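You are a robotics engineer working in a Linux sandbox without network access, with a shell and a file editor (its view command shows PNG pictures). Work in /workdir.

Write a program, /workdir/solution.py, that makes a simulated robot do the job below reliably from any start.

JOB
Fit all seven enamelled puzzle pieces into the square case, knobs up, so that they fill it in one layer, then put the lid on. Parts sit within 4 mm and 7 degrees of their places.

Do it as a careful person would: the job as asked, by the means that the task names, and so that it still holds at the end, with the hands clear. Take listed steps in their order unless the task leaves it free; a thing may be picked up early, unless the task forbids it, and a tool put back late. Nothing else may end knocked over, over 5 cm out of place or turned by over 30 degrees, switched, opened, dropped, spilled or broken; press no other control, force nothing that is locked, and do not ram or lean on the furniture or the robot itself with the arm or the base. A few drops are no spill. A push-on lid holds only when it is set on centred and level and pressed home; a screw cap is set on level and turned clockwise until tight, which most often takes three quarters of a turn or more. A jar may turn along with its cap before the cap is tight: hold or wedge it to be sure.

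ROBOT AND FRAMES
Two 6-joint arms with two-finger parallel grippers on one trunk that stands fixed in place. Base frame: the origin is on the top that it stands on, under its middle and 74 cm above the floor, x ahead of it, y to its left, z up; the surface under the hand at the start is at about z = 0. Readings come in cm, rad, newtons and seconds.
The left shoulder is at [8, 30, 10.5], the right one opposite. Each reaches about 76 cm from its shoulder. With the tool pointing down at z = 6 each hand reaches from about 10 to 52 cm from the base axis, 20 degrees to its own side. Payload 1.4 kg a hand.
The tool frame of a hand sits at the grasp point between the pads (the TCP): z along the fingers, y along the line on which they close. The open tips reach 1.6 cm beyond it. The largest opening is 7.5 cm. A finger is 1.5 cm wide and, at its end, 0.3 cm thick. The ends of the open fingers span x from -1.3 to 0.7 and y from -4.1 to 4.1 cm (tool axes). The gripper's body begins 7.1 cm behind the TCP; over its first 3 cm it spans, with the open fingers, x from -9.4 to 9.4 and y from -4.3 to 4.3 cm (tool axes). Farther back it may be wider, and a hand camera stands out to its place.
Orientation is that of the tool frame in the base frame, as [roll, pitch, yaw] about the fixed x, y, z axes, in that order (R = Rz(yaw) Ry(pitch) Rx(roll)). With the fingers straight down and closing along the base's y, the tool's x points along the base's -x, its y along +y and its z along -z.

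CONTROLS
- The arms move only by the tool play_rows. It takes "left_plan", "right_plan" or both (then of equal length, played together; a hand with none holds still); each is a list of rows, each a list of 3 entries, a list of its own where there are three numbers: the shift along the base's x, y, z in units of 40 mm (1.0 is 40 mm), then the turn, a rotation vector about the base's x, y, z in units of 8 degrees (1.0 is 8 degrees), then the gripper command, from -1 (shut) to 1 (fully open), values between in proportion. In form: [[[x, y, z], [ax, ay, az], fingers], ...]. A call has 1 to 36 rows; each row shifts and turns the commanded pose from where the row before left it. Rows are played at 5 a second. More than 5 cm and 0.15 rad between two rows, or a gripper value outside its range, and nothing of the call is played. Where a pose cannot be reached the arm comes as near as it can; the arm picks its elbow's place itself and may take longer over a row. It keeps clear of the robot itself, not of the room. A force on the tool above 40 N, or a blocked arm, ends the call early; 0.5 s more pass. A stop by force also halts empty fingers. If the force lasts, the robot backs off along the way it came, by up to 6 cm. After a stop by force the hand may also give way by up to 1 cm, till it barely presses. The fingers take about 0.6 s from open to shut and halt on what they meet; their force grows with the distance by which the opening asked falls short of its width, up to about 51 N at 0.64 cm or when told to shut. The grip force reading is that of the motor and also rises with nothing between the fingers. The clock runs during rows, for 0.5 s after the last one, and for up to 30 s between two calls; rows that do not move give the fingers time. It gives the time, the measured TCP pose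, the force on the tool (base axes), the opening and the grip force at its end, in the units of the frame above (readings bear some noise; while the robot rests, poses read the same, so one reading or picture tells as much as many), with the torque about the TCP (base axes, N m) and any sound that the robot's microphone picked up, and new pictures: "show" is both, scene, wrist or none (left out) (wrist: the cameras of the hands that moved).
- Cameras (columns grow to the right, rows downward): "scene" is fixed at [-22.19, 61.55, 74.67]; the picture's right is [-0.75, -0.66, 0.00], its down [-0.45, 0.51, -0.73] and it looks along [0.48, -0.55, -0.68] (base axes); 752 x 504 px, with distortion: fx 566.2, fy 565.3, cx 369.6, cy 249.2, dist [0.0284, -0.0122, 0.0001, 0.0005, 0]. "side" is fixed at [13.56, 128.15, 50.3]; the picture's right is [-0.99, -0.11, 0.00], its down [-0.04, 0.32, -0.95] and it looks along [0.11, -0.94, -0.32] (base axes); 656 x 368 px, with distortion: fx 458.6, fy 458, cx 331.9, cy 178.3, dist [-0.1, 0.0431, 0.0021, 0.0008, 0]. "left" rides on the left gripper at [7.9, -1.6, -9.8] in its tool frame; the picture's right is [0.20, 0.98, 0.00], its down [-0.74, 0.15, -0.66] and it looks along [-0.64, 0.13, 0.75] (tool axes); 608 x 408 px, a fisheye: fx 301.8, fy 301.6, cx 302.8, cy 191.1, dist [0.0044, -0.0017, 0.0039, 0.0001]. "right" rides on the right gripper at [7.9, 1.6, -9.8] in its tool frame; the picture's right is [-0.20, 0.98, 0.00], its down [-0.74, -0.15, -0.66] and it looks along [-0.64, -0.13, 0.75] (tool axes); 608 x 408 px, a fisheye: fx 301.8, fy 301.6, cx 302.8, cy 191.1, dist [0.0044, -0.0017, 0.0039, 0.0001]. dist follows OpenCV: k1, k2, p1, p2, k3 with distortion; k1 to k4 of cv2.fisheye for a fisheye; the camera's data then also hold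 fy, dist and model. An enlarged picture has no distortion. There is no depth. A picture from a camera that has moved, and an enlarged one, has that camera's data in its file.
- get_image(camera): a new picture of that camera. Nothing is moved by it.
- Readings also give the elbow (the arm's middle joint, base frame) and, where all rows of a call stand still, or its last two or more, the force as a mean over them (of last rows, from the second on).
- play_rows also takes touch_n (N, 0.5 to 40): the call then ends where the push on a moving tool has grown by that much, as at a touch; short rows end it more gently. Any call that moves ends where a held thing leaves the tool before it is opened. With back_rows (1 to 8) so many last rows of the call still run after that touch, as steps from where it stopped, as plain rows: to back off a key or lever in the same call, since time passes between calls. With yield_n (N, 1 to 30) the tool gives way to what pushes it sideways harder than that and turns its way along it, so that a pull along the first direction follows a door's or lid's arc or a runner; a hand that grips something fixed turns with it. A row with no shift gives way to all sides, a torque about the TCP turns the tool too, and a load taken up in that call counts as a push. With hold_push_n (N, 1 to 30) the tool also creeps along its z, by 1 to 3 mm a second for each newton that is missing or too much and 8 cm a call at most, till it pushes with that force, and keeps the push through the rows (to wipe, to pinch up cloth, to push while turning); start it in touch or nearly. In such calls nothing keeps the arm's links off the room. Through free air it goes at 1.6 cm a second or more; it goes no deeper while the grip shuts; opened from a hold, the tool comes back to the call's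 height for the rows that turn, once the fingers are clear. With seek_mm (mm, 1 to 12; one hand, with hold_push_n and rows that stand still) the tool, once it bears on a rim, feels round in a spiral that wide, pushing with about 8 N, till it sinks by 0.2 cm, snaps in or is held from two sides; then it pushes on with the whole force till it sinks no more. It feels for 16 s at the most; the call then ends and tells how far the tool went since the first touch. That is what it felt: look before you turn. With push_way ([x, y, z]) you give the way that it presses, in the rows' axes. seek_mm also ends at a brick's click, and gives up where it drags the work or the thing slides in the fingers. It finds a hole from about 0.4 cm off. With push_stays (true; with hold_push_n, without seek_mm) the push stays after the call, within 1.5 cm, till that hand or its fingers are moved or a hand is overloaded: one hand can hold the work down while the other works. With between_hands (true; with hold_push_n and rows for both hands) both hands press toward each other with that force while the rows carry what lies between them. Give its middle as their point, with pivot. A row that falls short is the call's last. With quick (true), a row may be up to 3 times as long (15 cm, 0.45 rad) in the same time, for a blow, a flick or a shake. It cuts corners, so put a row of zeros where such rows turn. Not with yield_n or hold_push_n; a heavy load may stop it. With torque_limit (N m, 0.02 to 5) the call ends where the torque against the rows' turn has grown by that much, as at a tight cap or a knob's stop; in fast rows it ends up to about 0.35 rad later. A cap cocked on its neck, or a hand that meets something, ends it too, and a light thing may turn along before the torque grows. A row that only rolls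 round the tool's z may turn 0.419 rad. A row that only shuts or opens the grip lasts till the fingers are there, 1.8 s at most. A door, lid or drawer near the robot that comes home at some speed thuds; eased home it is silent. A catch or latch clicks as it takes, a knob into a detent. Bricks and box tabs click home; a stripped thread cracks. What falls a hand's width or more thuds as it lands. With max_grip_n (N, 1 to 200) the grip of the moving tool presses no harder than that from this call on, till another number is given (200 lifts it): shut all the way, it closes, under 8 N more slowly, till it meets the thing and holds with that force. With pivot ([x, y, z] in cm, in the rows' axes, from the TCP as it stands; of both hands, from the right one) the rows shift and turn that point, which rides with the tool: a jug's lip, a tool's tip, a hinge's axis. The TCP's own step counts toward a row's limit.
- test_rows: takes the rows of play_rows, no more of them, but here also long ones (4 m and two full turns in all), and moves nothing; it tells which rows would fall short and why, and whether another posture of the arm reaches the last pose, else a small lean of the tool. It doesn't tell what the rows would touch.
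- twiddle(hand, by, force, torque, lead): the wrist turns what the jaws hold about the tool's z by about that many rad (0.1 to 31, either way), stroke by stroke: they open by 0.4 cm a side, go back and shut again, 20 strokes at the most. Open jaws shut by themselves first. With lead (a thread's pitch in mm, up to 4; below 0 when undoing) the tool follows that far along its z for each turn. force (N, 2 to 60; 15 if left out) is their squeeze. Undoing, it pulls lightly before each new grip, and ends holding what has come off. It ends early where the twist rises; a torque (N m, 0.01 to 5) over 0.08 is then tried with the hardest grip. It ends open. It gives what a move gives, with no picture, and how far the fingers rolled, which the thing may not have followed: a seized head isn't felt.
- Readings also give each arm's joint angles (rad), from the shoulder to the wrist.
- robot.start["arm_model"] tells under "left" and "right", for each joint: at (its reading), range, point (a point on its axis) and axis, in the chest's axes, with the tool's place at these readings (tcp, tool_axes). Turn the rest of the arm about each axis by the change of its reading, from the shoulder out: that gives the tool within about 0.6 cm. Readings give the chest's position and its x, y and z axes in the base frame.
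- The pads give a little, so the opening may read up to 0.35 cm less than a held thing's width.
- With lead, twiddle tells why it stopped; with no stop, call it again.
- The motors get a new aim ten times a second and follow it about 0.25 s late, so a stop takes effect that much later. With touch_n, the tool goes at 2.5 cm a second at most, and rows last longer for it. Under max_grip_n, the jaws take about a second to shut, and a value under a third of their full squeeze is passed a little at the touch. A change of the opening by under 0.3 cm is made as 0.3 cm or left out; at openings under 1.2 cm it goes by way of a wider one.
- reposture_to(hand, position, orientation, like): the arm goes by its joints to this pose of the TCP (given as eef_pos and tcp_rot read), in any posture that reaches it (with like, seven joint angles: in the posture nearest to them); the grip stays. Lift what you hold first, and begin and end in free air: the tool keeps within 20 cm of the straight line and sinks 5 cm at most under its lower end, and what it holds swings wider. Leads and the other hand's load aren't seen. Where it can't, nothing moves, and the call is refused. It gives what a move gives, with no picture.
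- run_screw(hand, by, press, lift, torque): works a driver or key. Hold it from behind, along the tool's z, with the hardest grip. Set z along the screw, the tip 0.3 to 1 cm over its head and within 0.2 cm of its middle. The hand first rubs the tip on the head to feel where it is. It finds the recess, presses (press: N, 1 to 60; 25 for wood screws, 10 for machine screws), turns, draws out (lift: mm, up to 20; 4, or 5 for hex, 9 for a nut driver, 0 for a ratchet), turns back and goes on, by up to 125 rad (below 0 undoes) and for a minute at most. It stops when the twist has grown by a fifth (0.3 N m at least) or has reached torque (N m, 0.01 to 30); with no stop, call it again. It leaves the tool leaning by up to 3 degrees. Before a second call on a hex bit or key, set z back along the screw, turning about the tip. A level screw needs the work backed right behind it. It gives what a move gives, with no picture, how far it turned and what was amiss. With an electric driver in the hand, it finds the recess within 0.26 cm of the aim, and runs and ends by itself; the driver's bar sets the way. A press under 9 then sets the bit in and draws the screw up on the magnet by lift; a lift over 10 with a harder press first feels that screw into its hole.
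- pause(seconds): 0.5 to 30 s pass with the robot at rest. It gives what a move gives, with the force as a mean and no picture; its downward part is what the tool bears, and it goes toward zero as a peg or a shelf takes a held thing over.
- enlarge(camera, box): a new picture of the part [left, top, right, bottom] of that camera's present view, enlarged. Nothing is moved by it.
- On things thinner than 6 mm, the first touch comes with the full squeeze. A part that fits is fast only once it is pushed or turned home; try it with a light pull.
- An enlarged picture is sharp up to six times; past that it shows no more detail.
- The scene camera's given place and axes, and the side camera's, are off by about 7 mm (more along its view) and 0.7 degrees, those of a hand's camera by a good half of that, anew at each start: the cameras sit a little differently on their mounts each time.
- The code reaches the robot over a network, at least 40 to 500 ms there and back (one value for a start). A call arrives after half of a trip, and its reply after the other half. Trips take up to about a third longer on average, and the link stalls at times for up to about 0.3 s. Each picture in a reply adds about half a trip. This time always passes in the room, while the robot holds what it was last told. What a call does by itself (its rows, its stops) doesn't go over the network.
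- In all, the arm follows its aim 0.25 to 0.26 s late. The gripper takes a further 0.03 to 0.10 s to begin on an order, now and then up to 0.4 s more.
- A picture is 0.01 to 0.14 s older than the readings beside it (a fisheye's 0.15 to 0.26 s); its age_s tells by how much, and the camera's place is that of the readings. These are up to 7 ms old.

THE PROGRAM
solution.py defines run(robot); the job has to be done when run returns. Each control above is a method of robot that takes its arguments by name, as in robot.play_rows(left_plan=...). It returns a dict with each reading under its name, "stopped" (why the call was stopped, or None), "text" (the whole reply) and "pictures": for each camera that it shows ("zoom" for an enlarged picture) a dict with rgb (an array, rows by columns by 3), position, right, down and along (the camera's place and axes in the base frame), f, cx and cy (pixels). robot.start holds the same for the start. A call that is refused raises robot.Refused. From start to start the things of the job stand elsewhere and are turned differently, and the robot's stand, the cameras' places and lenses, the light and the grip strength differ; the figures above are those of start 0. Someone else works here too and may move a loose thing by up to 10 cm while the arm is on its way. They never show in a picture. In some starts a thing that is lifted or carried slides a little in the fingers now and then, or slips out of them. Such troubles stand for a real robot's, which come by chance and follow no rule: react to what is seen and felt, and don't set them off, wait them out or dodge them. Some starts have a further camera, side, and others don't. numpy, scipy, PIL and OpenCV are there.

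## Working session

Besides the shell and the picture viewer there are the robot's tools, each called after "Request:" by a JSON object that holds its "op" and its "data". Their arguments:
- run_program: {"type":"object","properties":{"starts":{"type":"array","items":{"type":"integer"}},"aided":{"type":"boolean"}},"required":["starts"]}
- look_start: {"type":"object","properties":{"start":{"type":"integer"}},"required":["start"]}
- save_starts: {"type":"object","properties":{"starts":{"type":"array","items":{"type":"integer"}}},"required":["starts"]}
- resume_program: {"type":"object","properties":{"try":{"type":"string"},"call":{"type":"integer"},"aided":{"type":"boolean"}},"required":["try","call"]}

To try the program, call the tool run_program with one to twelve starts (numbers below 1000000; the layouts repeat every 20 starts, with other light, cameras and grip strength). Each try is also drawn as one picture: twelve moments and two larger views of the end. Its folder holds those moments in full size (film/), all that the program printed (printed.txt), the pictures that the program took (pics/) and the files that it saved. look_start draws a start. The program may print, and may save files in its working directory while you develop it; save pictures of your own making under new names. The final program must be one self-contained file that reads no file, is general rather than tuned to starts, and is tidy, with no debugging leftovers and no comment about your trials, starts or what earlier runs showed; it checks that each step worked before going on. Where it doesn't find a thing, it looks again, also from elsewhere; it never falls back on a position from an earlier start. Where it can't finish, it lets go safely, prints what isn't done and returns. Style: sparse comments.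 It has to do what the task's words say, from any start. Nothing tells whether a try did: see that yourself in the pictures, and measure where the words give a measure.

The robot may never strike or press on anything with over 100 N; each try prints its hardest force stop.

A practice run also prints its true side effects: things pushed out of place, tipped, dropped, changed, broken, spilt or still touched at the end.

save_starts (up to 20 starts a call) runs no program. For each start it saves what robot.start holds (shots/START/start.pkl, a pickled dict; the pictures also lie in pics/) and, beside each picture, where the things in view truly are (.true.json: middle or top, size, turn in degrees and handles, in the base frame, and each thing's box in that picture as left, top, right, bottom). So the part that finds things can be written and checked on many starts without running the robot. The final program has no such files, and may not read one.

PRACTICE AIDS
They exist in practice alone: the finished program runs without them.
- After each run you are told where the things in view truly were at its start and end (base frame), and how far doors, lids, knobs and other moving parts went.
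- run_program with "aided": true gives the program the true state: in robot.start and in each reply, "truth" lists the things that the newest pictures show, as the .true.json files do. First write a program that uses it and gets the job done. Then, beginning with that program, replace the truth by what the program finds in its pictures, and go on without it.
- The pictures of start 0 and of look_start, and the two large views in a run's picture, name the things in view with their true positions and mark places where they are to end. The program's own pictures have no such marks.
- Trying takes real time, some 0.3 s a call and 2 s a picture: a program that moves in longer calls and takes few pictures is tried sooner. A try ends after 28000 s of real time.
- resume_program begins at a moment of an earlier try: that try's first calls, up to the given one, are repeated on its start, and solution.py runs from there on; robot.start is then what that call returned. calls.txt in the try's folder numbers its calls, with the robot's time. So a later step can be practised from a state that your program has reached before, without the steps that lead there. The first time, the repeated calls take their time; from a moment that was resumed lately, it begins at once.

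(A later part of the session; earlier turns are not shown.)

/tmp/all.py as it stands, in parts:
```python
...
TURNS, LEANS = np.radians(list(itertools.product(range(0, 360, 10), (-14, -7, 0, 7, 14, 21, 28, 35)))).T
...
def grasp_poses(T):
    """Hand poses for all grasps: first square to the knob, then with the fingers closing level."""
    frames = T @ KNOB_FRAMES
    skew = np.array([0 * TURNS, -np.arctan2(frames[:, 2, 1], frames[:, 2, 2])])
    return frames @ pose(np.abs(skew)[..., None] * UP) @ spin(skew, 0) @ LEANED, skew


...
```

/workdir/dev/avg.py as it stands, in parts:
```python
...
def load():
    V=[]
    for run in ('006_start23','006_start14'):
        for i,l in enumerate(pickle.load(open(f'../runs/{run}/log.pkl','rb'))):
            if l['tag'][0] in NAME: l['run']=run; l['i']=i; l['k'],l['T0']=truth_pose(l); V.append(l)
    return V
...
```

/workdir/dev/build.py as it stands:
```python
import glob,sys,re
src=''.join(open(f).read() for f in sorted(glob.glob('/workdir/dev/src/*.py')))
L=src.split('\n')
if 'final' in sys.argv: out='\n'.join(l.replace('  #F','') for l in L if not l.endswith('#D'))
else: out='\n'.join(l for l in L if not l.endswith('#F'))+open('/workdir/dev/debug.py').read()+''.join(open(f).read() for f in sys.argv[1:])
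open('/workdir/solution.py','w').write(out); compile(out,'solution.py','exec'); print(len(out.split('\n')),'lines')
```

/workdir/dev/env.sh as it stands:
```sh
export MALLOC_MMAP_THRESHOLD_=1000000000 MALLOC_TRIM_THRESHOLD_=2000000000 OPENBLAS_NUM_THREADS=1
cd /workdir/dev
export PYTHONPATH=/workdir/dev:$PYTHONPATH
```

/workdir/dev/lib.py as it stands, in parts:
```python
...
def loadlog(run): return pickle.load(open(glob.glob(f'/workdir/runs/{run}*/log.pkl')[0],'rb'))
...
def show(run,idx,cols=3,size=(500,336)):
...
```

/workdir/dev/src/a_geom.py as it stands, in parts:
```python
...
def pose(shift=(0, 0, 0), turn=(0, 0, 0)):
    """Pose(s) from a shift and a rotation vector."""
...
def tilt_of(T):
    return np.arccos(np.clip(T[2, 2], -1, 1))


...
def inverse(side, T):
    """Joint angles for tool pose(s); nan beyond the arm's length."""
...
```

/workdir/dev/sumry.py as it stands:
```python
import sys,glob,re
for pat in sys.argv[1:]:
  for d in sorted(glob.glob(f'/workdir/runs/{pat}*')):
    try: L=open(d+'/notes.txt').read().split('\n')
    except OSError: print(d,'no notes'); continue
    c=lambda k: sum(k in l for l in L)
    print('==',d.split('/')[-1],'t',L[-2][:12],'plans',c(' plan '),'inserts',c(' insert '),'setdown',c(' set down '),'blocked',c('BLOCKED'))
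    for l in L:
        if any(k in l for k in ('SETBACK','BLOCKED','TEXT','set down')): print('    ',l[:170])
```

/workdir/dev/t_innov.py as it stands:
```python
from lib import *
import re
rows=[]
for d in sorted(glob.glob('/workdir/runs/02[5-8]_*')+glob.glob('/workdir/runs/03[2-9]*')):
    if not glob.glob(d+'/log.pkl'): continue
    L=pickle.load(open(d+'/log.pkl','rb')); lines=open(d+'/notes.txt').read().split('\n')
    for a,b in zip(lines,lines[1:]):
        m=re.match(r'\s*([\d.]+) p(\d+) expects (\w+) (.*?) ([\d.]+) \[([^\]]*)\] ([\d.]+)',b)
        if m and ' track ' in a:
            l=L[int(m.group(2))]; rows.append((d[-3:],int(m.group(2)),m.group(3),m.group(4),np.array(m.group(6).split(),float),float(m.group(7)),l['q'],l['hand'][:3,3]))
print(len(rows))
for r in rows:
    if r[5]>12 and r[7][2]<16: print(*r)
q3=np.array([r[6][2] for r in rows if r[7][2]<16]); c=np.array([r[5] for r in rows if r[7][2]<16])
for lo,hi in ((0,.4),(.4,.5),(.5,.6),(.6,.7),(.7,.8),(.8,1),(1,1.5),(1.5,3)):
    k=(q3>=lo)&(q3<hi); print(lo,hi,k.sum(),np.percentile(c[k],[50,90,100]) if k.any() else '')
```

Request:
{"op": "run_program", "data": {"starts": [272,257,258,275,265,271]}}

```text
start 272: the program ran to its end; ended at 429 s after 344 calls; force stops 0; side effects: none; picture: runs/035_start272/film.png
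truly, at the start (base frame, cm): square case middle [30.1, -9.7, 1.4], turned -89.0 degrees; large triangle middle [36.7, 14.6, 2.6], turned 36.0 degrees; large triangle middle [19.3, 23.2, 2.4], turned -15.0 degrees; medium triangle middle [47.2, 0.8, 2.6], turned -88.0 degrees; square block middle [39.4, 28.4, 2.6], turned 35.0 degrees; slanted block middle [24.2, 7.3, 2.6], turned -88.0 degrees; small triangle middle [27.1, -36.8, 2.5], turned -43.0 degrees; small triangle middle [20.1, -51.8, 1.7], turned 65.0 degrees; enamelled lid middle [47.3, -32.8, 3.5], turned -78.0 degrees; lid board middle [42.5, -39.6, 0.5], turned -76.0 degrees; puzzle board middle [35.5, 15.0, 0.5], turned -90.0 degrees
truly, at the end (base frame, cm): square case middle [30.1, -9.7, 1.4], turned -89.0 degrees; large triangle middle [26.4, -9.7, 2.6], turned -89.0 degrees; large triangle middle [29.8, -6.1, 2.6], turned -180.0 degrees; medium triangle middle [35.5, -15.1, 2.6], turned -134.0 degrees; square block middle [30.1, -13.4, 2.6], turned 1.0 degrees; slanted block middle [35.4, -7.8, 2.6], turned -89.0 degrees; small triangle middle [26.4, -15.2, 2.6], turned 1.0 degrees; small triangle middle [31.9, -9.7, 2.6], turned 91.0 degrees; enamelled lid middle [30.0, -9.6, 4.7], turned 1.0 degrees
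Setback: the square is not in the fingers.
Done: all pieces are in the case and the lid is on.
real 295 s, 91 pictures, 1 setbacks

start 257: the program ran to its end; ended at 497 s after 365 calls; force stops 0; side effects: none; picture: runs/035_start257/film.png
truly, at the start (base frame, cm): square case middle [33.5, -10.5, 1.4], turned -90.0 degrees; large triangle middle [37.4, 15.3, 2.6], turned 27.0 degrees; large triangle middle [32.0, 33.6, 2.3], turned -103.0 degrees; medium triangle middle [42.7, 4.4, 2.6], turned -11.0 degrees; square block middle [50.4, 29.1, 2.3], turned -98.0 degrees; slanted block middle [27.9, 4.9, 2.6], turned -8.0 degrees; small triangle middle [28.0, -30.9, 2.6], turned 23.0 degrees; small triangle middle [24.4, -50.1, 2.4], turned 43.0 degrees; enamelled lid middle [44.3, -30.8, 3.5], turned 83.0 degrees; lid board middle [39.3, -37.0, 0.5], turned -99.0 degrees; puzzle board middle [36.3, 15.9, 0.5], turned -99.0 degrees
truly, at the end (base frame, cm): square case middle [33.5, -10.5, 1.4], turned -90.0 degrees; large triangle middle [29.8, -10.4, 2.6], turned -90.0 degrees; large triangle middle [33.3, -6.8, 2.6], turned 180.0 degrees; medium triangle middle [38.7, -15.9, 2.6], turned -135.0 degrees; square block middle [33.4, -14.2, 2.6], turned 0.0 degrees; slanted block middle [38.9, -8.6, 2.6], turned -90.0 degrees; small triangle middle [29.7, -16.0, 2.6], turned 0.0 degrees; small triangle middle [35.2, -10.4, 2.6], turned 90.0 degrees; enamelled lid middle [33.5, -10.5, 4.7], turned 180.0 degrees
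Setback: the small triangle is not seen where it lay.
Done: all pieces are in the case and the lid is on.
real 322 s, 94 pictures, 1 setbacks

start 258: the program ran to its end; ended at 433 s after 325 calls; force stops 0; side effects: none; picture: runs/035_start258/film.png
truly, at the start (base frame, cm): square case middle [33.5, -10.5, 1.4], turned -90.0 degrees; large triangle middle [36.7, 14.6, 2.6], turned 36.0 degrees; large triangle middle [25.7, 28.6, 2.6], turned -18.0 degrees; medium triangle middle [41.6, 2.1, 2.6], turned -2.0 degrees; square block middle [51.2, 25.8, 2.3], turned -23.0 degrees; slanted block middle [24.2, 7.3, 2.6], turned -88.0 degrees; small triangle middle [26.7, -30.9, 2.6], turned 10.0 degrees; small triangle middle [28.2, -41.2, 2.6], turned -31.0 degrees; enamelled lid middle [47.4, -31.6, 3.5], turned 158.0 degrees; lid board middle [36.8, -37.1, 0.5], turned -85.0 degrees; puzzle board middle [35.5, 15.0, 0.5], turned -90.0 degrees
truly, at the end (base frame, cm): square case middle [33.5, -10.5, 1.4], turned -90.0 degrees; large triangle middle [33.5, -6.9, 2.6], turned 180.0 degrees; large triangle middle [37.2, -10.4, 2.6], turned 90.0 degrees; medium triangle middle [28.0, -15.9, 2.6], turned 135.0 degrees; square block middle [29.8, -10.6, 2.6], turned 0.0 degrees; slanted block middle [35.3, -16.0, 2.6], turned 180.0 degrees; small triangle middle [28.1, -6.8, 2.6], turned -90.0 degrees; small triangle middle [33.5, -12.3, 2.6], turned 0.0 degrees; enamelled lid middle [33.5, -10.5, 4.7], turned 180.0 degrees
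Done: all pieces are in the case and the lid is on.
real 295 s, 92 pictures, 0 setbacks

start 275: the program ran to its end; ended at 626 s after 395 calls; force stops 0; side effects: none; picture: runs/035_start275/film.png
truly, at the start (base frame, cm): square case middle [31.8, -20.8, 1.4], turned -89.0 degrees; large triangle middle [44.5, 8.9, 2.6], turned -173.0 degrees; large triangle middle [23.8, 21.6, 2.2], turned -61.0 degrees; medium triangle middle [41.8, -2.4, 2.6], turned -22.0 degrees; square block middle [45.2, 20.2, 2.3], turned -73.0 degrees; slanted block middle [24.2, -2.7, 2.6], turned -88.0 degrees; small triangle middle [9.9, -49.2, 1.7], turned -157.0 degrees; small triangle middle [26.7, -50.6, 2.6], turned -54.0 degrees; enamelled lid middle [49.8, -57.0, 3.3], turned -170.0 degrees; lid board middle [38.8, -50.9, 0.5], turned -84.0 degrees; puzzle board middle [35.5, 5.0, 0.5], turned -90.0 degrees
truly, at the end (base frame, cm): square case middle [31.8, -20.8, 1.4], turned -89.0 degrees; large triangle middle [31.7, -17.3, 2.6], turned -179.0 degrees; large triangle middle [35.3, -20.9, 2.6], turned 91.0 degrees; medium triangle middle [26.3, -26.3, 2.6], turned 136.0 degrees; square block middle [28.1, -21.0, 2.6], turned 1.0 degrees; slanted block middle [33.5, -26.2, 2.6], turned -179.0 degrees; small triangle middle [26.2, -17.2, 2.6], turned -89.0 degrees; small triangle middle [31.8, -22.6, 2.6], turned 1.0 degrees; enamelled lid middle [31.8, -20.8, 4.7], turned 1.0 degrees
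Done: all pieces are in the case and the lid is on.
real 389 s, 107 pictures, 0 setbacks

start 265: the program ran to its end; ended at 540 s after 372 calls; force stops 0; side effects: none; picture: runs/035_start265/film.png
truly, at the start (base frame, cm): square case middle [43.3, 9.6, 1.4], turned -96.0 degrees; large triangle middle [37.6, 35.3, 2.6], turned 39.0 degrees; large triangle middle [23.0, 52.3, 1.7], turned -107.0 degrees; medium triangle middle [45.1, 25.7, 2.6], turned 1.0 degrees; square block middle [50.7, 44.4, 2.4], turned 80.0 degrees; slanted block middle [25.5, 27.2, 2.6], turned -85.0 degrees; small triangle middle [22.3, -14.1, 2.0], turned 162.0 degrees; small triangle middle [28.3, -31.2, 2.0], turned 86.0 degrees; enamelled lid middle [44.6, -10.8, 3.5], turned 180.0 degrees; puzzle board middle [36.3, 35.6, 0.5], turned -87.0 degrees; lid board middle [38.1, -15.7, 0.5], turned -92.0 degrees
truly, at the end (base frame, cm): square case middle [43.3, 9.6, 1.4], turned -96.0 degrees; large triangle middle [39.6, 9.9, 2.6], turned -96.0 degrees; large triangle middle [43.6, 13.3, 2.6], turned 174.0 degrees; medium triangle middle [48.1, 3.7, 2.6], turned -141.0 degrees; square block middle [42.9, 5.9, 2.6], turned 175.0 degrees; slanted block middle [48.9, 10.7, 2.6], turned -96.0 degrees; small triangle middle [45.2, 9.2, 2.6], turned 85.0 degrees; small triangle middle [39.0, 4.5, 2.6], turned -6.0 degrees; enamelled lid middle [43.3, 9.6, 4.7], turned 84.0 degrees
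Setback: the small triangle is not seen where it lay.
Setback: the lid is not in the fingers.
Done: all pieces are in the case and the lid is on.
real 335 s, 101 pictures, 2 setbacks

start 271: the program ran to its end; ended at 629 s after 372 calls; force stops 0; side effects: none; picture: runs/035_start271/film.png
truly, at the start (base frame, cm): square case middle [43.1, -20.1, 1.4], turned 172.0 degrees; large triangle middle [35.1, 12.7, 2.6], turned 88.0 degrees; large triangle middle [20.8, 19.0, 2.5], turned -21.0 degrees; medium triangle middle [50.7, -0.5, 2.3], turned 94.0 degrees; square block middle [50.7, 14.6, 2.4], turned 0.0 degrees; slanted block middle [24.2, -2.7, 2.6], turned -88.0 degrees; small triangle middle [21.8, -39.7, 2.6], turned 176.0 degrees; small triangle middle [8.9, -55.3, 1.7], turned -123.0 degrees; enamelled lid middle [39.1, -42.4, 3.5], turned -170.0 degrees; lid board middle [34.7, -46.7, 0.5], turned -94.0 degrees; puzzle board middle [35.5, 5.0, 0.5], turned -90.0 degrees
truly, at the end (base frame, cm): square case middle [43.1, -20.1, 1.4], turned 172.0 degrees; large triangle middle [39.5, -19.8, 2.6], turned -98.0 degrees; large triangle middle [42.7, -23.8, 2.6], turned -8.0 degrees; medium triangle middle [49.3, -15.5, 2.6], turned -53.0 degrees; square block middle [46.8, -20.7, 2.6], turned 172.0 degrees; slanted block middle [42.2, -14.6, 2.6], turned -8.0 degrees; small triangle middle [48.1, -24.4, 2.6], turned 83.0 degrees; small triangle middle [43.6, -18.4, 2.6], turned 172.0 degrees; enamelled lid middle [43.2, -20.1, 4.7], turned -8.0 degrees
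Setback: the large triangle is not in the fingers.
Setback: the lid is not seen where it lay.
Done: all pieces are in the case and the lid is on.
real 368 s, 98 pictures, 2 setbacks
```

```bash
cd /workdir/dev; . ./env.sh; python sumry.py 035; sed -i "s#'/workdir/runs/02\[5-8\]_\*')+glob.glob('/workdir/runs/03\[2-9\]\*')#'/workdir/runs/03[5-9]_*')+glob.glob('/workdir/runs/04*')#" t_innov.py; python t_innov.py
```

```text
== 035_start257 t  497.1 p93 E plans 11 inserts 7 setdown 1 blocked 0
      309.9 p58 set down square [33.88 5.96 4.61]
      381.3 p68 SETBACK the small triangle is not seen where it lay
== 035_start258 t  433.0 p91 E plans 8 inserts 7 setdown 0 blocked 0
== 035_start265 t  539.7 p100  plans 11 inserts 7 setdown 0 blocked 0
      244.8 p47 SETBACK the small triangle is not seen where it lay
      478.4 p87 TEXT stopped in row 2 (left hand): the held thing left the tool; the commanded pose is now the measured one []
      478.4 p87 SETBACK the lid is not in the fingers
== 035_start271 t  628.5 p97 E plans 11 inserts 7 setdown 1 blocked 0
       70.5 p15 SETBACK the large triangle is not in the fingers
      385.4 p61 set down square [34.12 -0.21 5.00]
      555.5 p82 SETBACK the lid is not seen where it lay
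== 035_start272 t  429.4 p90 E plans 10 inserts 7 setdown 0 blocked 0
      278.8 p59 TEXT stopped in row 5 (left hand): the held thing left the tool; the commanded pose is now the measured one []
      278.8 p59 SETBACK the square is not in the fingers
== 035_start275 t  626.2 p106  plans 10 inserts 7 setdown 2 blocked 0
      102.2 p27 set down large triangle [19.14 9.22 4.56]
      200.1 p39 set down large triangle [18.89 9.00 4.64]
311
272 32 right medium triangle [ 1.83 -1.78  0.85 -1.84  1.09  1.91] 14.86 [0.59 0.85 0.76 1.29 0.03 0.57] [45.6  -0.2   9.62]
0 0.4 0 
0.4 0.5 0 
0.5 0.6 3 [5.47 8.49 9.25]
0.6 0.7 12 [1.15 2.71 5.04]
0.7 0.8 14 [ 0.78  2.86 14.86]
0.8 1 27 [1.23 2.6  4.17]
1 1.5 105 [0.93 2.06 5.14]
1.5 3 136 [ 0.65  2.61 10.11]
```

```bash
cd /workdir/dev; . ./env.sh; grep -n -B22 -A30 "large triangle is not in the" ../runs/035_start271/notes.txt | cut -c1-160;  grep -n -B3 -A14 "lid is not seen" ../runs/035_start271/notes.txt | cut -c1-160; python -c "
from lib import *
show('035_start271',[14,15,16,17,18,19],3,(420,320))"
```

```text
7-  27.1 p7 track medium triangle True 0.69 84
8-  27.1 p7 expects right medium triangle 0.69 [0.81 -0.64 0.30 -0.77 -4.73 2.38] 1.38
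9-  27.1 p7 track slanted piece False 0.16 20
10-  27.1 p8 found right case 0.89 [42.49 -21.05 0.06] [False]
11-  32.9 p10 found right lid 1.00 [38.22 -42.28 4.49] [False]
12-  32.9 p11 found right small triangle 0.89 [8.12 -54.35 4.13] [False, False]
13-  32.9 p12 found right small triangle 0.89 [20.99 -39.21 3.83] [True, False]
14-  32.9 p12 expects right small triangle 0.89 [12.88 15.14 -0.30 -3.81 -3.88 -59.50] 1298.41
15-  44.7 p13 plan large triangle right 0.37 1 [80.00 -14.00] [20.35 18.52 2.59]
16-  55.9 p14 track large triangle True 0.84 130
17-  55.9 p14 expects right large triangle 0.84 [-0.69 -0.11 1.01 0.20 -2.43 1.17] 2.66
18-  55.9 p14 steer [-0.25 0.00 -2.69 -2.49 -0.11 0.89]
19-  58.5 p14 steer [-0.07 0.00 0.01 -0.16 -0.35 0.24]
20-  58.5 p15 track large triangle True 0.90 135
21-  58.5 p15 expects right large triangle 0.90 [-0.06 0.01 0.09 0.07 -0.39 0.06] 0.49
22-  58.5 p15 steer [-0.10 0.03 -0.11 -0.04 -0.51 0.28]
23-  58.5 p15 steer [-0.03 0.05 -0.81 -0.04 -0.51 0.28]
24-  60.7 p15 steer [0.13 0.14 -0.18 0.55 -0.31 -0.03]
25-  62.2 p15 steer [0.09 -0.05 -0.90 0.07 -0.08 0.01]
26-  63.7 p15 steer [0.12 0.07 0.40 0.56 -0.20 0.00]
27-  65.2 p15 steer [-0.08 -0.17 -0.11 -0.43 0.51 0.15]
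28-  68.6 p15 gripped 0.00 [-0.17 -0.19 -0.46 -0.01 0.01 -0.00]
29:  70.5 p15 SETBACK the large triangle is not in the fingers
30-  72.9 p16 found right large triangle 0.97 [20.06 18.48 3.26] [False, True]
31-  72.9 p16 expects right large triangle 0.97 [-15.03 6.11 0.62 3.51 -6.32 -106.56] 5038.73
32-  72.9 p16 plan large triangle right 0.62 1 [210.00 14.00] [35.09 12.37 2.64]
33-  79.1 p17 track large triangle True 0.97 144
34-  79.1 p17 expects right large triangle 0.97 [0.66 0.70 0.61 0.40 -1.51 0.07] 3.19
35-  79.1 p17 steer [0.60 0.60 -3.55 -0.96 0.85 -0.14]
36-  81.7 p17 steer [0.12 -0.07 -0.38 -0.19 0.10 -0.02]
37-  81.7 p18 track large triangle True 0.99 123
38-  81.7 p18 expects right large triangle 0.99 [-0.03 0.09 0.09 0.02 -0.60 0.10] 0.59
39-  81.7 p18 steer [0.08 0.01 -0.50 -0.21 -0.00 0.07]
40-  83.9 p18 steer [-0.10 -0.04 -0.02 -0.06 -0.12 0.07]
41-  83.9 p18 steer [-0.10 -0.02 -0.72 -0.06 -0.12 0.07]
42-  85.4 p18 steer [0.03 0.13 -0.02 0.57 -0.70 0.07]
43-  86.9 p18 steer [-0.11 -0.01 -0.48 0.18 -0.34 0.07]
44-  88.4 p18 steer [0.08 -0.00 -0.06 0.08 0.13 -0.13]
45-  90.3 p18 gripped 1.15 [0.15 0.02 -0.05 -0.00 0.00 -0.00]
46-  92.0 p19 hold True 1.00 94 [0.15 0.08 -0.03 0.17 0.07 -0.03] [-0.07 0.08 0.94]
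47-  99.5 p20 track case True 0.72 92
48-  99.5 p20 expects right case 0.72 [0.11 -0.19 0.18 -0.52 1.05 0.43] 0.78
49-  99.5 p20 insert large triangle [0.00 0.06] [0.00 -0.10] 0.19
50- 102.2 p20 steer [0.01 0.22 -0.39 -0.03 -0.08 -0.01]
51- 103.7 p20 steer [0.02 0.10 -0.16 -0.03 -0.07 0.04]
52- 105.2 p20 steer [-0.02 -0.01 -0.16 -0.17 0.15 0.03]
53- 105.2 p21 hold True 1.00 94 [0.01 0.01 -0.00 0.18 0.50 0.04] [-0.11 0.07 0.98]
54- 105.2 p22 track case True 0.84 87
55- 105.2 p22 expects right case 0.84 [-0.13 0.08 0.06 0.23 0.70 0.73] 1.39
56- 105.2 p22 align [-0.02 -0.17 0.12] 0.24
57- 107.8 p22 lower [-0.03 0.03 -0.31 0.08 0.11 0.19] 0 [1.20 -0.50 0.00]
58- 109.1 p22 lower [0.01 0.05 -0.04 0.06 0.15 0.19] 0 [-0.30 -0.10 -0.90]
59- 109.1 p22 steer [0.01 0.06 -0.09 0.04 0.16 0.19]
418- 550.8 p81 seated small triangle True 0.88 [0.02 -0.05] 0.41 rise 0.24
419- 550.8 p81 plan lid right 0.02 0 [40.00 -7.00] [38.34 -43.12 3.74]
420- 555.5 p82 track lid False 0.02 9
421: 555.5 p82 SETBACK the lid is not seen where it lay
422- 560.2 p85 found right lid 1.00 [32.60 -48.57 3.87] [False]
423- 560.2 p85 plan lid right 0.02 0 [220.00 -7.00] [32.60 -48.57 3.87]
424- 567.6 p86 track lid True 0.97 500
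425- 567.6 p86 expects right lid 0.97 [-0.07 0.04 -0.13 -0.06 0.20 0.07] 0.38
426- 567.6 p86 steer [-0.11 0.00 -3.07 -0.15 0.02 0.17]
427- 570.2 p86 steer [0.12 -0.10 -0.15 -0.09 -0.21 0.16]
428- 570.2 p87 track lid True 0.95 486
429- 570.2 p87 expects right lid 0.95 [-0.01 0.11 -0.05 -0.03 0.06 0.12] 0.83
430- 570.2 p87 steer [0.11 -0.01 -0.41 -0.02 -0.16 0.25]
431- 572.5 p87 steer [0.00 0.07 -0.08 0.04 -0.07 0.25]
432- 572.5 p87 steer [-0.00 0.04 -1.39 0.04 -0.07 0.25]
433- 574.1 p87 steer [0.01 0.01 -0.71 -0.01 -0.14 0.24]
434- 575.7 p87 steer [-0.00 0.05 -0.47 0.08 0.08 -0.16]
435- 577.2 p87 steer [-0.00 0.05 -0.14 0.11 0.13 -0.16]
```

View /tmp/m.png

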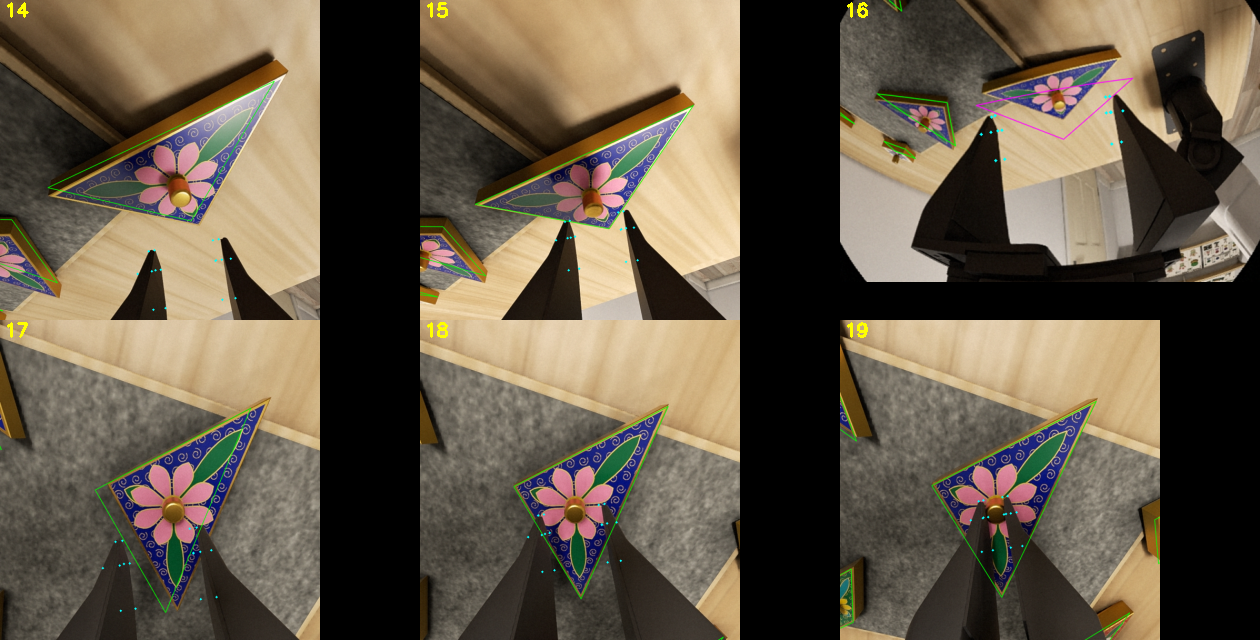

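```bash
cd /workdir/dev; . ./env.sh; cat > a_tmp.py <<'E'
from lib import *
L=loadlog('035_start271')
for i in (14,15,16):
    l=L[i]; T=[t[1] for t in l['things'] if t[0]=='large triangle']; T=min(T,key=lambda T:T[0,3])
    print(i,l['q'],l['hand'][:3,3],T[:3,3],np.degrees(tilt_of(T)),T[:3,2], 'piece in hand',(inv(l['hand'])@T)[:3,3],(inv(l['hand'])@T)[:3,2])
l=L[15]; T=[t[1] for t in l['things'] if t[0]=='large triangle']; T=min(T,key=lambda T:T[0,3])
k=np.argmin(np.abs(np.degrees(TURNS)-80)+np.abs(np.degrees(LEANS)+14))
for h in (0,0.5,1.2,1.5,2.1,5.5):
    H=pose(h*T[:3,2])@grasp_poses(T)[0][1,k]; print(h,inverse('right',H)-l['errors'][18:24],H[:3,3])
import re
for d in sorted(glob.glob('/workdir/runs/02[5-8]_*')+glob.glob('/workdir/runs/035*')):
    L=pickle.load(open(d+'/log.pkl','rb'))
    for line in open(d+'/notes.txt'):
        m=re.match(r'\s*[\d.]+ p(\d+) gripped ([\d.]+) \[([^\]]*)\]',line)
        if m:
            l=L[int(m.group(1))]; 
            if l['q'][2]<0.9: 
                nxt=[x for x in open(d+'/notes.txt') if ' p%d hold'%(int(m.group(1))+1) in x]
                print(d[-3:],m.group(1),l['q'],m.group(2),m.group(3)[:17],nxt[0].split('hold')[1].strip() if nxt else None)
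E
python a_tmp.py
```

```text
14 [ 1.31  0.84  0.69  1.25 -0.09  0.24] [19.41 18.04 10.28] [20.35 18.52  2.59] 3.860992131168649 [-0.07  0.    1.  ] piece in hand [ 1.67 -0.67  7.55] [-0.3   0.07 -0.95]
15 [ 1.31  0.86  0.75  1.21 -0.1   0.24] [19.55 17.83  7.31] [20.01 18.21  3.27] 5.164416318358603 [-0.09  0.    1.  ] piece in hand [ 0.61 -0.22  4.03] [-0.24  0.09 -0.97]
16 [ 1.31  0.69  0.89  1.28 -0.05  0.04] [18.33 13.56 11.17] [20.07 18.31  5.91] 3.322918303149319 [-0.03 -0.05  1.  ] piece in hand [-3.67  0.01  6.3 ] [-0.18  0.01 -0.98]
0 [ 1.31  0.85  0.86  1.11 -0.1   0.23] [19.67 17.83  5.22]
0.5 [ 1.31  0.85  0.84  1.13 -0.1   0.23] [19.63 17.83  5.72]
1.2 [ 1.31  0.85  0.8   1.17 -0.1   0.23] [19.56 17.83  6.42]
1.5 [ 1.31  0.86  0.79  1.18 -0.1   0.23] [19.54 17.84  6.72]
2.1 [ 1.31  0.86  0.75  1.21 -0.1   0.23] [19.48 17.84  7.32]
5.5 [ 1.32  0.96  0.44  1.43 -0.11  0.24] [19.18 17.85 10.7 ]
235 125 [-0.36  0.95  0.7   1.45 -0.35 -1.9 ] 2.11 0.03 -0.01 -0.08  True 1.00 370 [-0.14 0.01 0.18 -2.65 0.20 -1.16] [-0.39 -0.04 1.18]
238 60 [-0.09  0.88  0.79  1.45 -0.22  1.17] 1.15 0.04 0.04 -0.33 0 True 0.99 96 [0.14 0.02 0.17 0.63 -1.67 -0.01] [-0.02 0.03 1.13]
247 81 [-0.71  0.91  0.79  1.38 -0.41 -1.76] 2.09 -0.00 0.06 -0.19  True 0.96 422 [-0.16 -0.01 0.15 -0.19 -0.58 -0.13] [-0.39 -0.01 1.16]
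236 33 [-0.59  0.88  0.71  1.22 -0.14  0.41] 1.15 -0.01 0.07 -0.00  True 0.91 101 [0.31 -0.02 0.16 0.06 0.46 -0.02] [0.12 -0.02 1.13]
239 35 [ 0.75  0.91  0.77  1.3   0.15 -1.66] 1.16 -0.03 -0.04 -0.01 True 0.89 99 [0.13 0.10 0.03 0.18 -0.88 -0.72] [-0.06 0.10 0.96]
240 34 [-0.21  0.9   0.78  1.34 -0.02  0.47] 1.19 -0.08 0.15 -0.34  True 0.97 105 [0.08 -0.03 0.18 -0.06 2.23 -4.26] [-0.14 -0.01 1.16]
244 38 [1.   1.1  0.41 1.45 0.24 1.89] 1.18 0.06 0.00 0.11 -0 True 0.99 113 [-0.03 0.05 -0.34 0.23 0.06 0.17] [-0.25 0.06 0.63]
245 71 [-1.09  0.95  0.61  1.3  -0.13  0.54] 1.14 -0.03 -0.06 0.21  True 0.89 55 [-0.05 0.03 -0.21 0.01 -0.24 -0.59] [-0.23 0.04 0.76]
245 82 [-1.03  1.04  0.53  1.33  0.47  1.99] 2.09 0.06 -0.13 -0.45  True 1.00 402 [-0.47 0.19 0.65 -1.16 -0.35 -0.58] [-0.74 0.17 1.68]
248 48 [-1.14  0.87  0.76  1.34 -0.01  0.18] 1.14 -0.01 0.07 0.07 0 True 0.93 78 [-0.14 -0.02 -0.08 -0.03 0.08 -0.56] [-0.33 -0.02 0.85]
248 56 [0.39 1.03 0.58 1.42 0.29 1.92] 1.14 -0.01 -0.17 -0.38 True 1.00 98 [-0.17 -0.01 0.49 0.37 -2.38 2.72] [-0.35 0.01 1.47]
249 79 [-0.57  1.08  0.46  1.51 -0.36 -1.89] 2.06 0.06 0.08 0.08 0. True 0.99 397 [0.06 0.01 -0.15 -0.17 -0.12 -0.09] [-0.17 0.00 0.86]
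267 78 [-0.72  0.91  0.76  1.4  -0.41 -1.75] 2.11 -0.02 0.00 0.26 - True 0.93 397 [0.08 -0.05 -0.31 0.22 -0.08 -0.04] [-0.16 -0.04 0.69]
251 16 [ 1.33  0.92  0.7   1.23 -0.16  0.06] 1.18 0.11 0.05 0.19 0. True 0.98 129 [-0.12 -0.20 -0.18 -0.36 -0.07 0.78] [-0.30 -0.21 0.79]
251 24 [ 1.14  0.99  0.61  1.44 -0.27 -1.86] 1.18 0.03 -0.00 -0.06  True 0.92 110 [0.05 -0.09 -0.08 -0.03 -0.30 0.06] [-0.16 -0.09 0.89]
251 32 [0.45 1.15 0.38 1.5  0.2  1.91] 1.12 -0.01 -0.05 -0.58 True 0.88 72 [0.02 -0.13 0.32 0.08 -1.22 0.40] [-0.17 -0.13 1.30]
252 47 [ 0.58  0.97  0.67  1.3   0.31 -0.86] 1.15 0.03 0.03 -0.30 - True 0.80 90 [0.22 0.37 0.42 -0.97 0.27 -0.45] [0.03 0.35 1.39]
255 31 [ 1.41  1.13  0.44  1.53 -0.37 -1.87] 1.19 -0.12 0.09 -0.45  True 0.81 83 [0.04 -0.04 0.28 -0.03 2.17 0.13] [-0.23 -0.04 1.27]
255 105 [-0.36  0.94  0.71  1.43 -0.36 -1.9 ] 2.11 0.02 0.04 0.07 -0 True 1.00 387 [-0.06 0.03 -0.07 -1.60 0.38 -1.19] [-0.31 -0.01 0.93]
257 33 [ 0.74  0.97  0.62  1.34  0.07 -0.3 ] 1.15 0.06 0.02 0.19 0. True 0.73 76 [-0.12 0.07 -0.17 0.11 -0.53 0.18] [-0.29 0.07 0.79]
258 59 [-0.1   0.89  0.79  1.45 -0.2   1.16] 1.14 -0.01 0.04 -0.66  True 0.96 93 [0.04 0.02 0.55 0.95 -2.05 -0.12] [-0.10 0.04 1.51]
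265 79 [-1.03  0.96  0.72  1.22  0.45  1.99] 2.05 -0.10 0.02 -0.48  True 1.00 413 [-0.16 -0.00 0.37 0.26 -0.09 -0.11] [-0.42 0.00 1.40]
271 15 [ 1.31  0.86  0.75  1.21 -0.1   0.24] 0.00 -0.17 -0.19 -0.46 None
271 18 [0.83 0.9  0.75 1.36 0.2  1.88] 1.15 0.15 0.02 -0.05 - True 1.00 94 [0.15 0.08 -0.03 0.17 0.07 -0.03] [-0.07 0.08 0.94]
271 26 [ 1.23  0.91  0.71  1.42 -0.    1.86] 1.15 0.03 -0.04 -0.16  True 1.00 102 [-0.07 0.05 0.05 0.23 -0.11 0.19] [-0.27 0.05 0.99]
271 34 [0.41 1.04 0.58 1.37 0.32 1.89] 1.12 0.04 -0.17 -0.32  True 0.91 72 [-0.15 -0.05 0.30 0.07 -1.40 2.29] [-0.36 -0.03 1.31]
272 35 [ 0.59  0.9   0.76  1.21  0.17 -0.49] 1.17 0.01 -0.06 0.27 - True 0.80 90 [0.02 0.04 -0.17 0.28 5.08 3.09] [-0.25 0.03 0.82]
275 96 [-0.36  0.96  0.7   1.44 -0.35 -1.91] 2.11 0.02 -0.01 -0.13  True 1.00 380 [-0.18 0.07 0.19 -2.61 -0.09 -1.24] [-0.42 0.02 1.20]
```

```bash
cd /workdir/runs; grep -l "" */notes.txt | wc -l; for f in $(grep -l "left the tool" */notes.txt); do echo "== $f"; grep -A40 "left the tool" $f | grep "left the tool\|SETBACK\|found\|plan" | head -5 | cut -c1-130; done
```

```text
45
== 021_start201/notes.txt
 732.1 p145 TEXT stopped in row 2 (left hand): the held thing left the tool; the commanded pose is now the measured one []
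 732.1 p145 SETBACK the small triangle is not in the fingers
 793.1 p161 found left large triangle 0.93 [27.62 -0.44 2.53] True 0
 869.0 p180 SETBACK not found: small triangle
 935.0 p196 found left large triangle 0.94 [27.62 -0.43 2.52] True 0
== 021_start205/notes.txt
 169.7 p33 TEXT stopped in row 9 (left hand): the held thing left the tool; the commanded pose is now the measured one []
 169.7 p33 SETBACK the large triangle is not in the fingers
 199.7 p38 found left large triangle 1.00 [36.53 45.39 2.80] False 1
 199.7 p38 plan large triangle left 0.01 0 [170.00 0.00] [36.53 45.39 2.80]
 274.2 p49 TEXT stopped in row 4 (left hand): the held thing left the tool; the commanded pose is now the measured one []
== 023_start204/notes.txt
 208.9 p34 TEXT stopped in row 6 (right hand): the held thing left the tool; the commanded pose is now the measured one []
 208.9 p34 SETBACK the large triangle is not in the fingers
 213.9 p36 found right large triangle 1.00 [35.67 -1.14 3.19] [False, True]
 213.9 p36 plan large triangle right 0.00 0 [90.00 0.00] [35.67 -1.14 3.19]
 678.1 p90 TEXT stopped in row 6 (left hand): the held thing left the tool; the commanded pose is now the measured one []
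== 023_start214/notes.txt
 197.7 p36 TEXT stopped in row 7 (left hand): the held thing left the tool; the commanded pose is now the measured one []
 197.7 p36 SETBACK the medium triangle is not in the fingers
 199.3 p38 found left medium triangle 0.92 [40.78 5.76 2.66] [False]
 199.3 p38 plan medium triangle left 0.46 1 [340.00 -7.00] [40.78 5.76 2.66]
== 025_start230/notes.txt
 182.3 p39 TEXT stopped in row 3 (left hand): the held thing left the tool; the commanded pose is now the measured one []
 182.3 p39 SETBACK the large triangle is not in the fingers
 185.4 p42 found left large triangle 0.98 [16.22 33.25 2.51] [True, False]
 185.4 p42 plan large triangle left 7.16 0 [260.00 35.00] [16.22 33.25 2.51]
 207.3 p45 SETBACK the left arm cannot reach a pose
== 025_start247/notes.txt
 271.5 p49 TEXT stopped in row 5 (left hand): the held thing left the tool; the commanded pose is now the measured one []
 271.5 p49 SETBACK the small triangle is not in the fingers
 275.3 p52 found left small triangle 0.71 [21.09 -8.84 3.50] [True, False]
 275.3 p52 plan small triangle left 0.21 0 [220.00 0.00] [2.15 -11.68 3.45]
 283.6 p53 plan small triangle left 0.07 0 [70.00 -7.00] [0.73 -13.12 2.32]
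== 027_start244/notes.txt
 186.1 p47 TEXT stopped in row 4 (right hand): the held thing left the tool; the commanded pose is now the measured one []
 186.1 p47 SETBACK the medium triangle is not in the fingers
 190.2 p50 found right medium triangle 0.96 [42.10 -6.05 2.53] [False]
 190.2 p50 plan medium triangle right 0.04 0 [280.00 7.00] [42.10 -6.05 2.53]
== 027_start248/notes.txt
 395.2 p74 TEXT stopped in row 5 (right hand): the held thing left the tool; the commanded pose is now the measured one []
 395.2 p74 SETBACK the lid is not in the fingers
 400.1 p75 found right lid 0.94 [47.88 -13.27 3.96] [False]
 400.1 p75 plan lid right 2.36 0 [280.00 -14.00] [47.88 -13.27 3.96]
 427.2 p79 plan lid left 0.00 0 [310.00 0.00] [27.84 -5.79 4.02]
== 028_start250/notes.txt
 115.3 p23 TEXT stopped in row 5 (left hand): the held thing left the tool; the commanded pose is now the measured one []
 115.3 p23 SETBACK the large triangle is not in the fingers
 117.2 p24 found left large triangle 0.96 [35.82 25.99 3.01] [False, True]
 117.2 p24 plan large triangle left 0.05 0 [290.00 0.00] [35.82 25.99 3.01]
 394.0 p63 TEXT stopped in row 4 (right hand): the held thing left the tool; the commanded pose is now the measured one []
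== 035_start265/notes.txt
 478.4 p87 TEXT stopped in row 2 (left hand): the held thing left the tool; the commanded pose is now the measured one []
 478.4 p87 SETBACK the lid is not in the fingers
 483.4 p88 found left lid 0.97 [43.23 11.18 5.00] [False]
 483.4 p88 plan lid left 0.04 0 [320.00 7.00] [43.23 11.18 5.00]
== 035_start272/notes.txt
 278.8 p59 TEXT stopped in row 5 (left hand): the held thing left the tool; the commanded pose is now the measured one []
 278.8 p59 SETBACK the square is not in the fingers
 280.4 p60 found left square 0.65 [38.64 30.36 2.55] [False]
 280.4 p60 plan square left 0.15 0 [50.00 14.00] [38.64 30.36 2.55]
```

```bash
cd /workdir/dev; . ./env.sh; python build.py final; awk 'length>125 {print FILENAME": "FNR": "length": "$0}' ../solution.py; grep -n "DEBUG\|open(\|pickle\|truth" ../solution.py; python -m pyflakes ../solution.py 2>&1 | head; python -m pycodestyle --max-line-length=130 ../solution.py 2>&1 | head; grep -c "#" ../solution.py; grep -n "#" ../solution.py | cut -c1-150
```

```text
1522 lines
../solution.py: 315: 131:     solids = [solid(apply(spin(k * np.pi / 2), prism(square(1) * [0.25, CASE_INNER + 0.5] + [CASE_INNER + 0.25, 0], 0, RIM - 0.1)))
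../solution.py: 369: 127: MEDIUM = piece("medium triangle", 2 ** 0.5 * HALF_SQUARE, 1, RED, GREEN, WHITE, (1.78, 0.375), [(3.98, 0.404), (2.153, 0.404)])
../solution.py: 645: 128:         return self.picture(self.robot.enlarge(camera=self.name, box=np.r_[low, high].astype(int).tolist())["pictures"]["zoom"])
../solution.py: 701: 126:         """Moves through the joint angles of the path, by about pace cm a row at most, and slower the straighter the elbow."""
../solution.py: 703: 126:         fine = [q for a, b in zip([self.q] + path, path) for q in np.linspace(a, b, int(np.abs(b - a).sum() / 0.012) + 2)[1:]]
../solution.py: 754: 130:         self.follow([self.raised(q, floor) for q in way(self.raised(self.q, floor), self.raised(goal, floor))] + [goal] * descend)
../solution.py: 937: 133:                     height = max(height, thing.pose[2, 3] + thing.model.top + 0.2 * np.sin(tilt_of(thing.pose)) * thing.model.radius)
../solution.py: 1014: 127:         table = np.array([[min(direct_cost(arms, thing, world.case.pose @ T), 2 * REGRASP_COST) if thing.model is model else 99
../solution.py: 1032: 128:     onward = np.min([(place_costs(arm, model, spots) + place_costs(arm, model, variants(model, goal)).min(0) + LEAN_COST).min(1)
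../solution.py: 1192: 145:         H = flat(*thing.pose[:2, 3], PIECE_TOP, 0) @ spin(TURNS) @ LEANED @ pose([0, aside, -6] + thing.model.radius * np.array([0.35, 0, -0.4]))
python3.13: No module named pyflakes
python3.13: No module named pycodestyle
17
16:# ---------------------------------------------------------------- geometry
121:# -------------------------------------------------------------- kinematics
126:# The elbow, the third joint, is kept well short of straight.
184:# ------------------------------------------------------------------ models
269:        # Brass mirrors its surroundings, so only the tint tells it from the enamel.
378:# ------------------------------------------------------------------ vision
609:# -------------------------------------------------------- cameras and arms
611:# How far the joints keep from their limits on long moves.
795:# ------------------------------------------------------------------- world
941:# ---------------------------------------------------------------- planning
946:# The first pieces go close to the walls, which leaves the play to the last ones.
949:# A grasp is a turn about the knob and a lean about the line on which the fingers close.
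957:# The arms' bases and the pole between them, and how far the gripper's body and camera keep from each.
1092:# ----------------------------------------------------------------- the job
1094:# Joint angles of the left arm; those of the right are their mirror image.
1099:# How far a thing may shift and turn in the fingers, along the hand's axes: when it slides, and otherwise.
1380:        # The camera judges depth least well, so later attempts aim a little nearer to it or farther from it.
```

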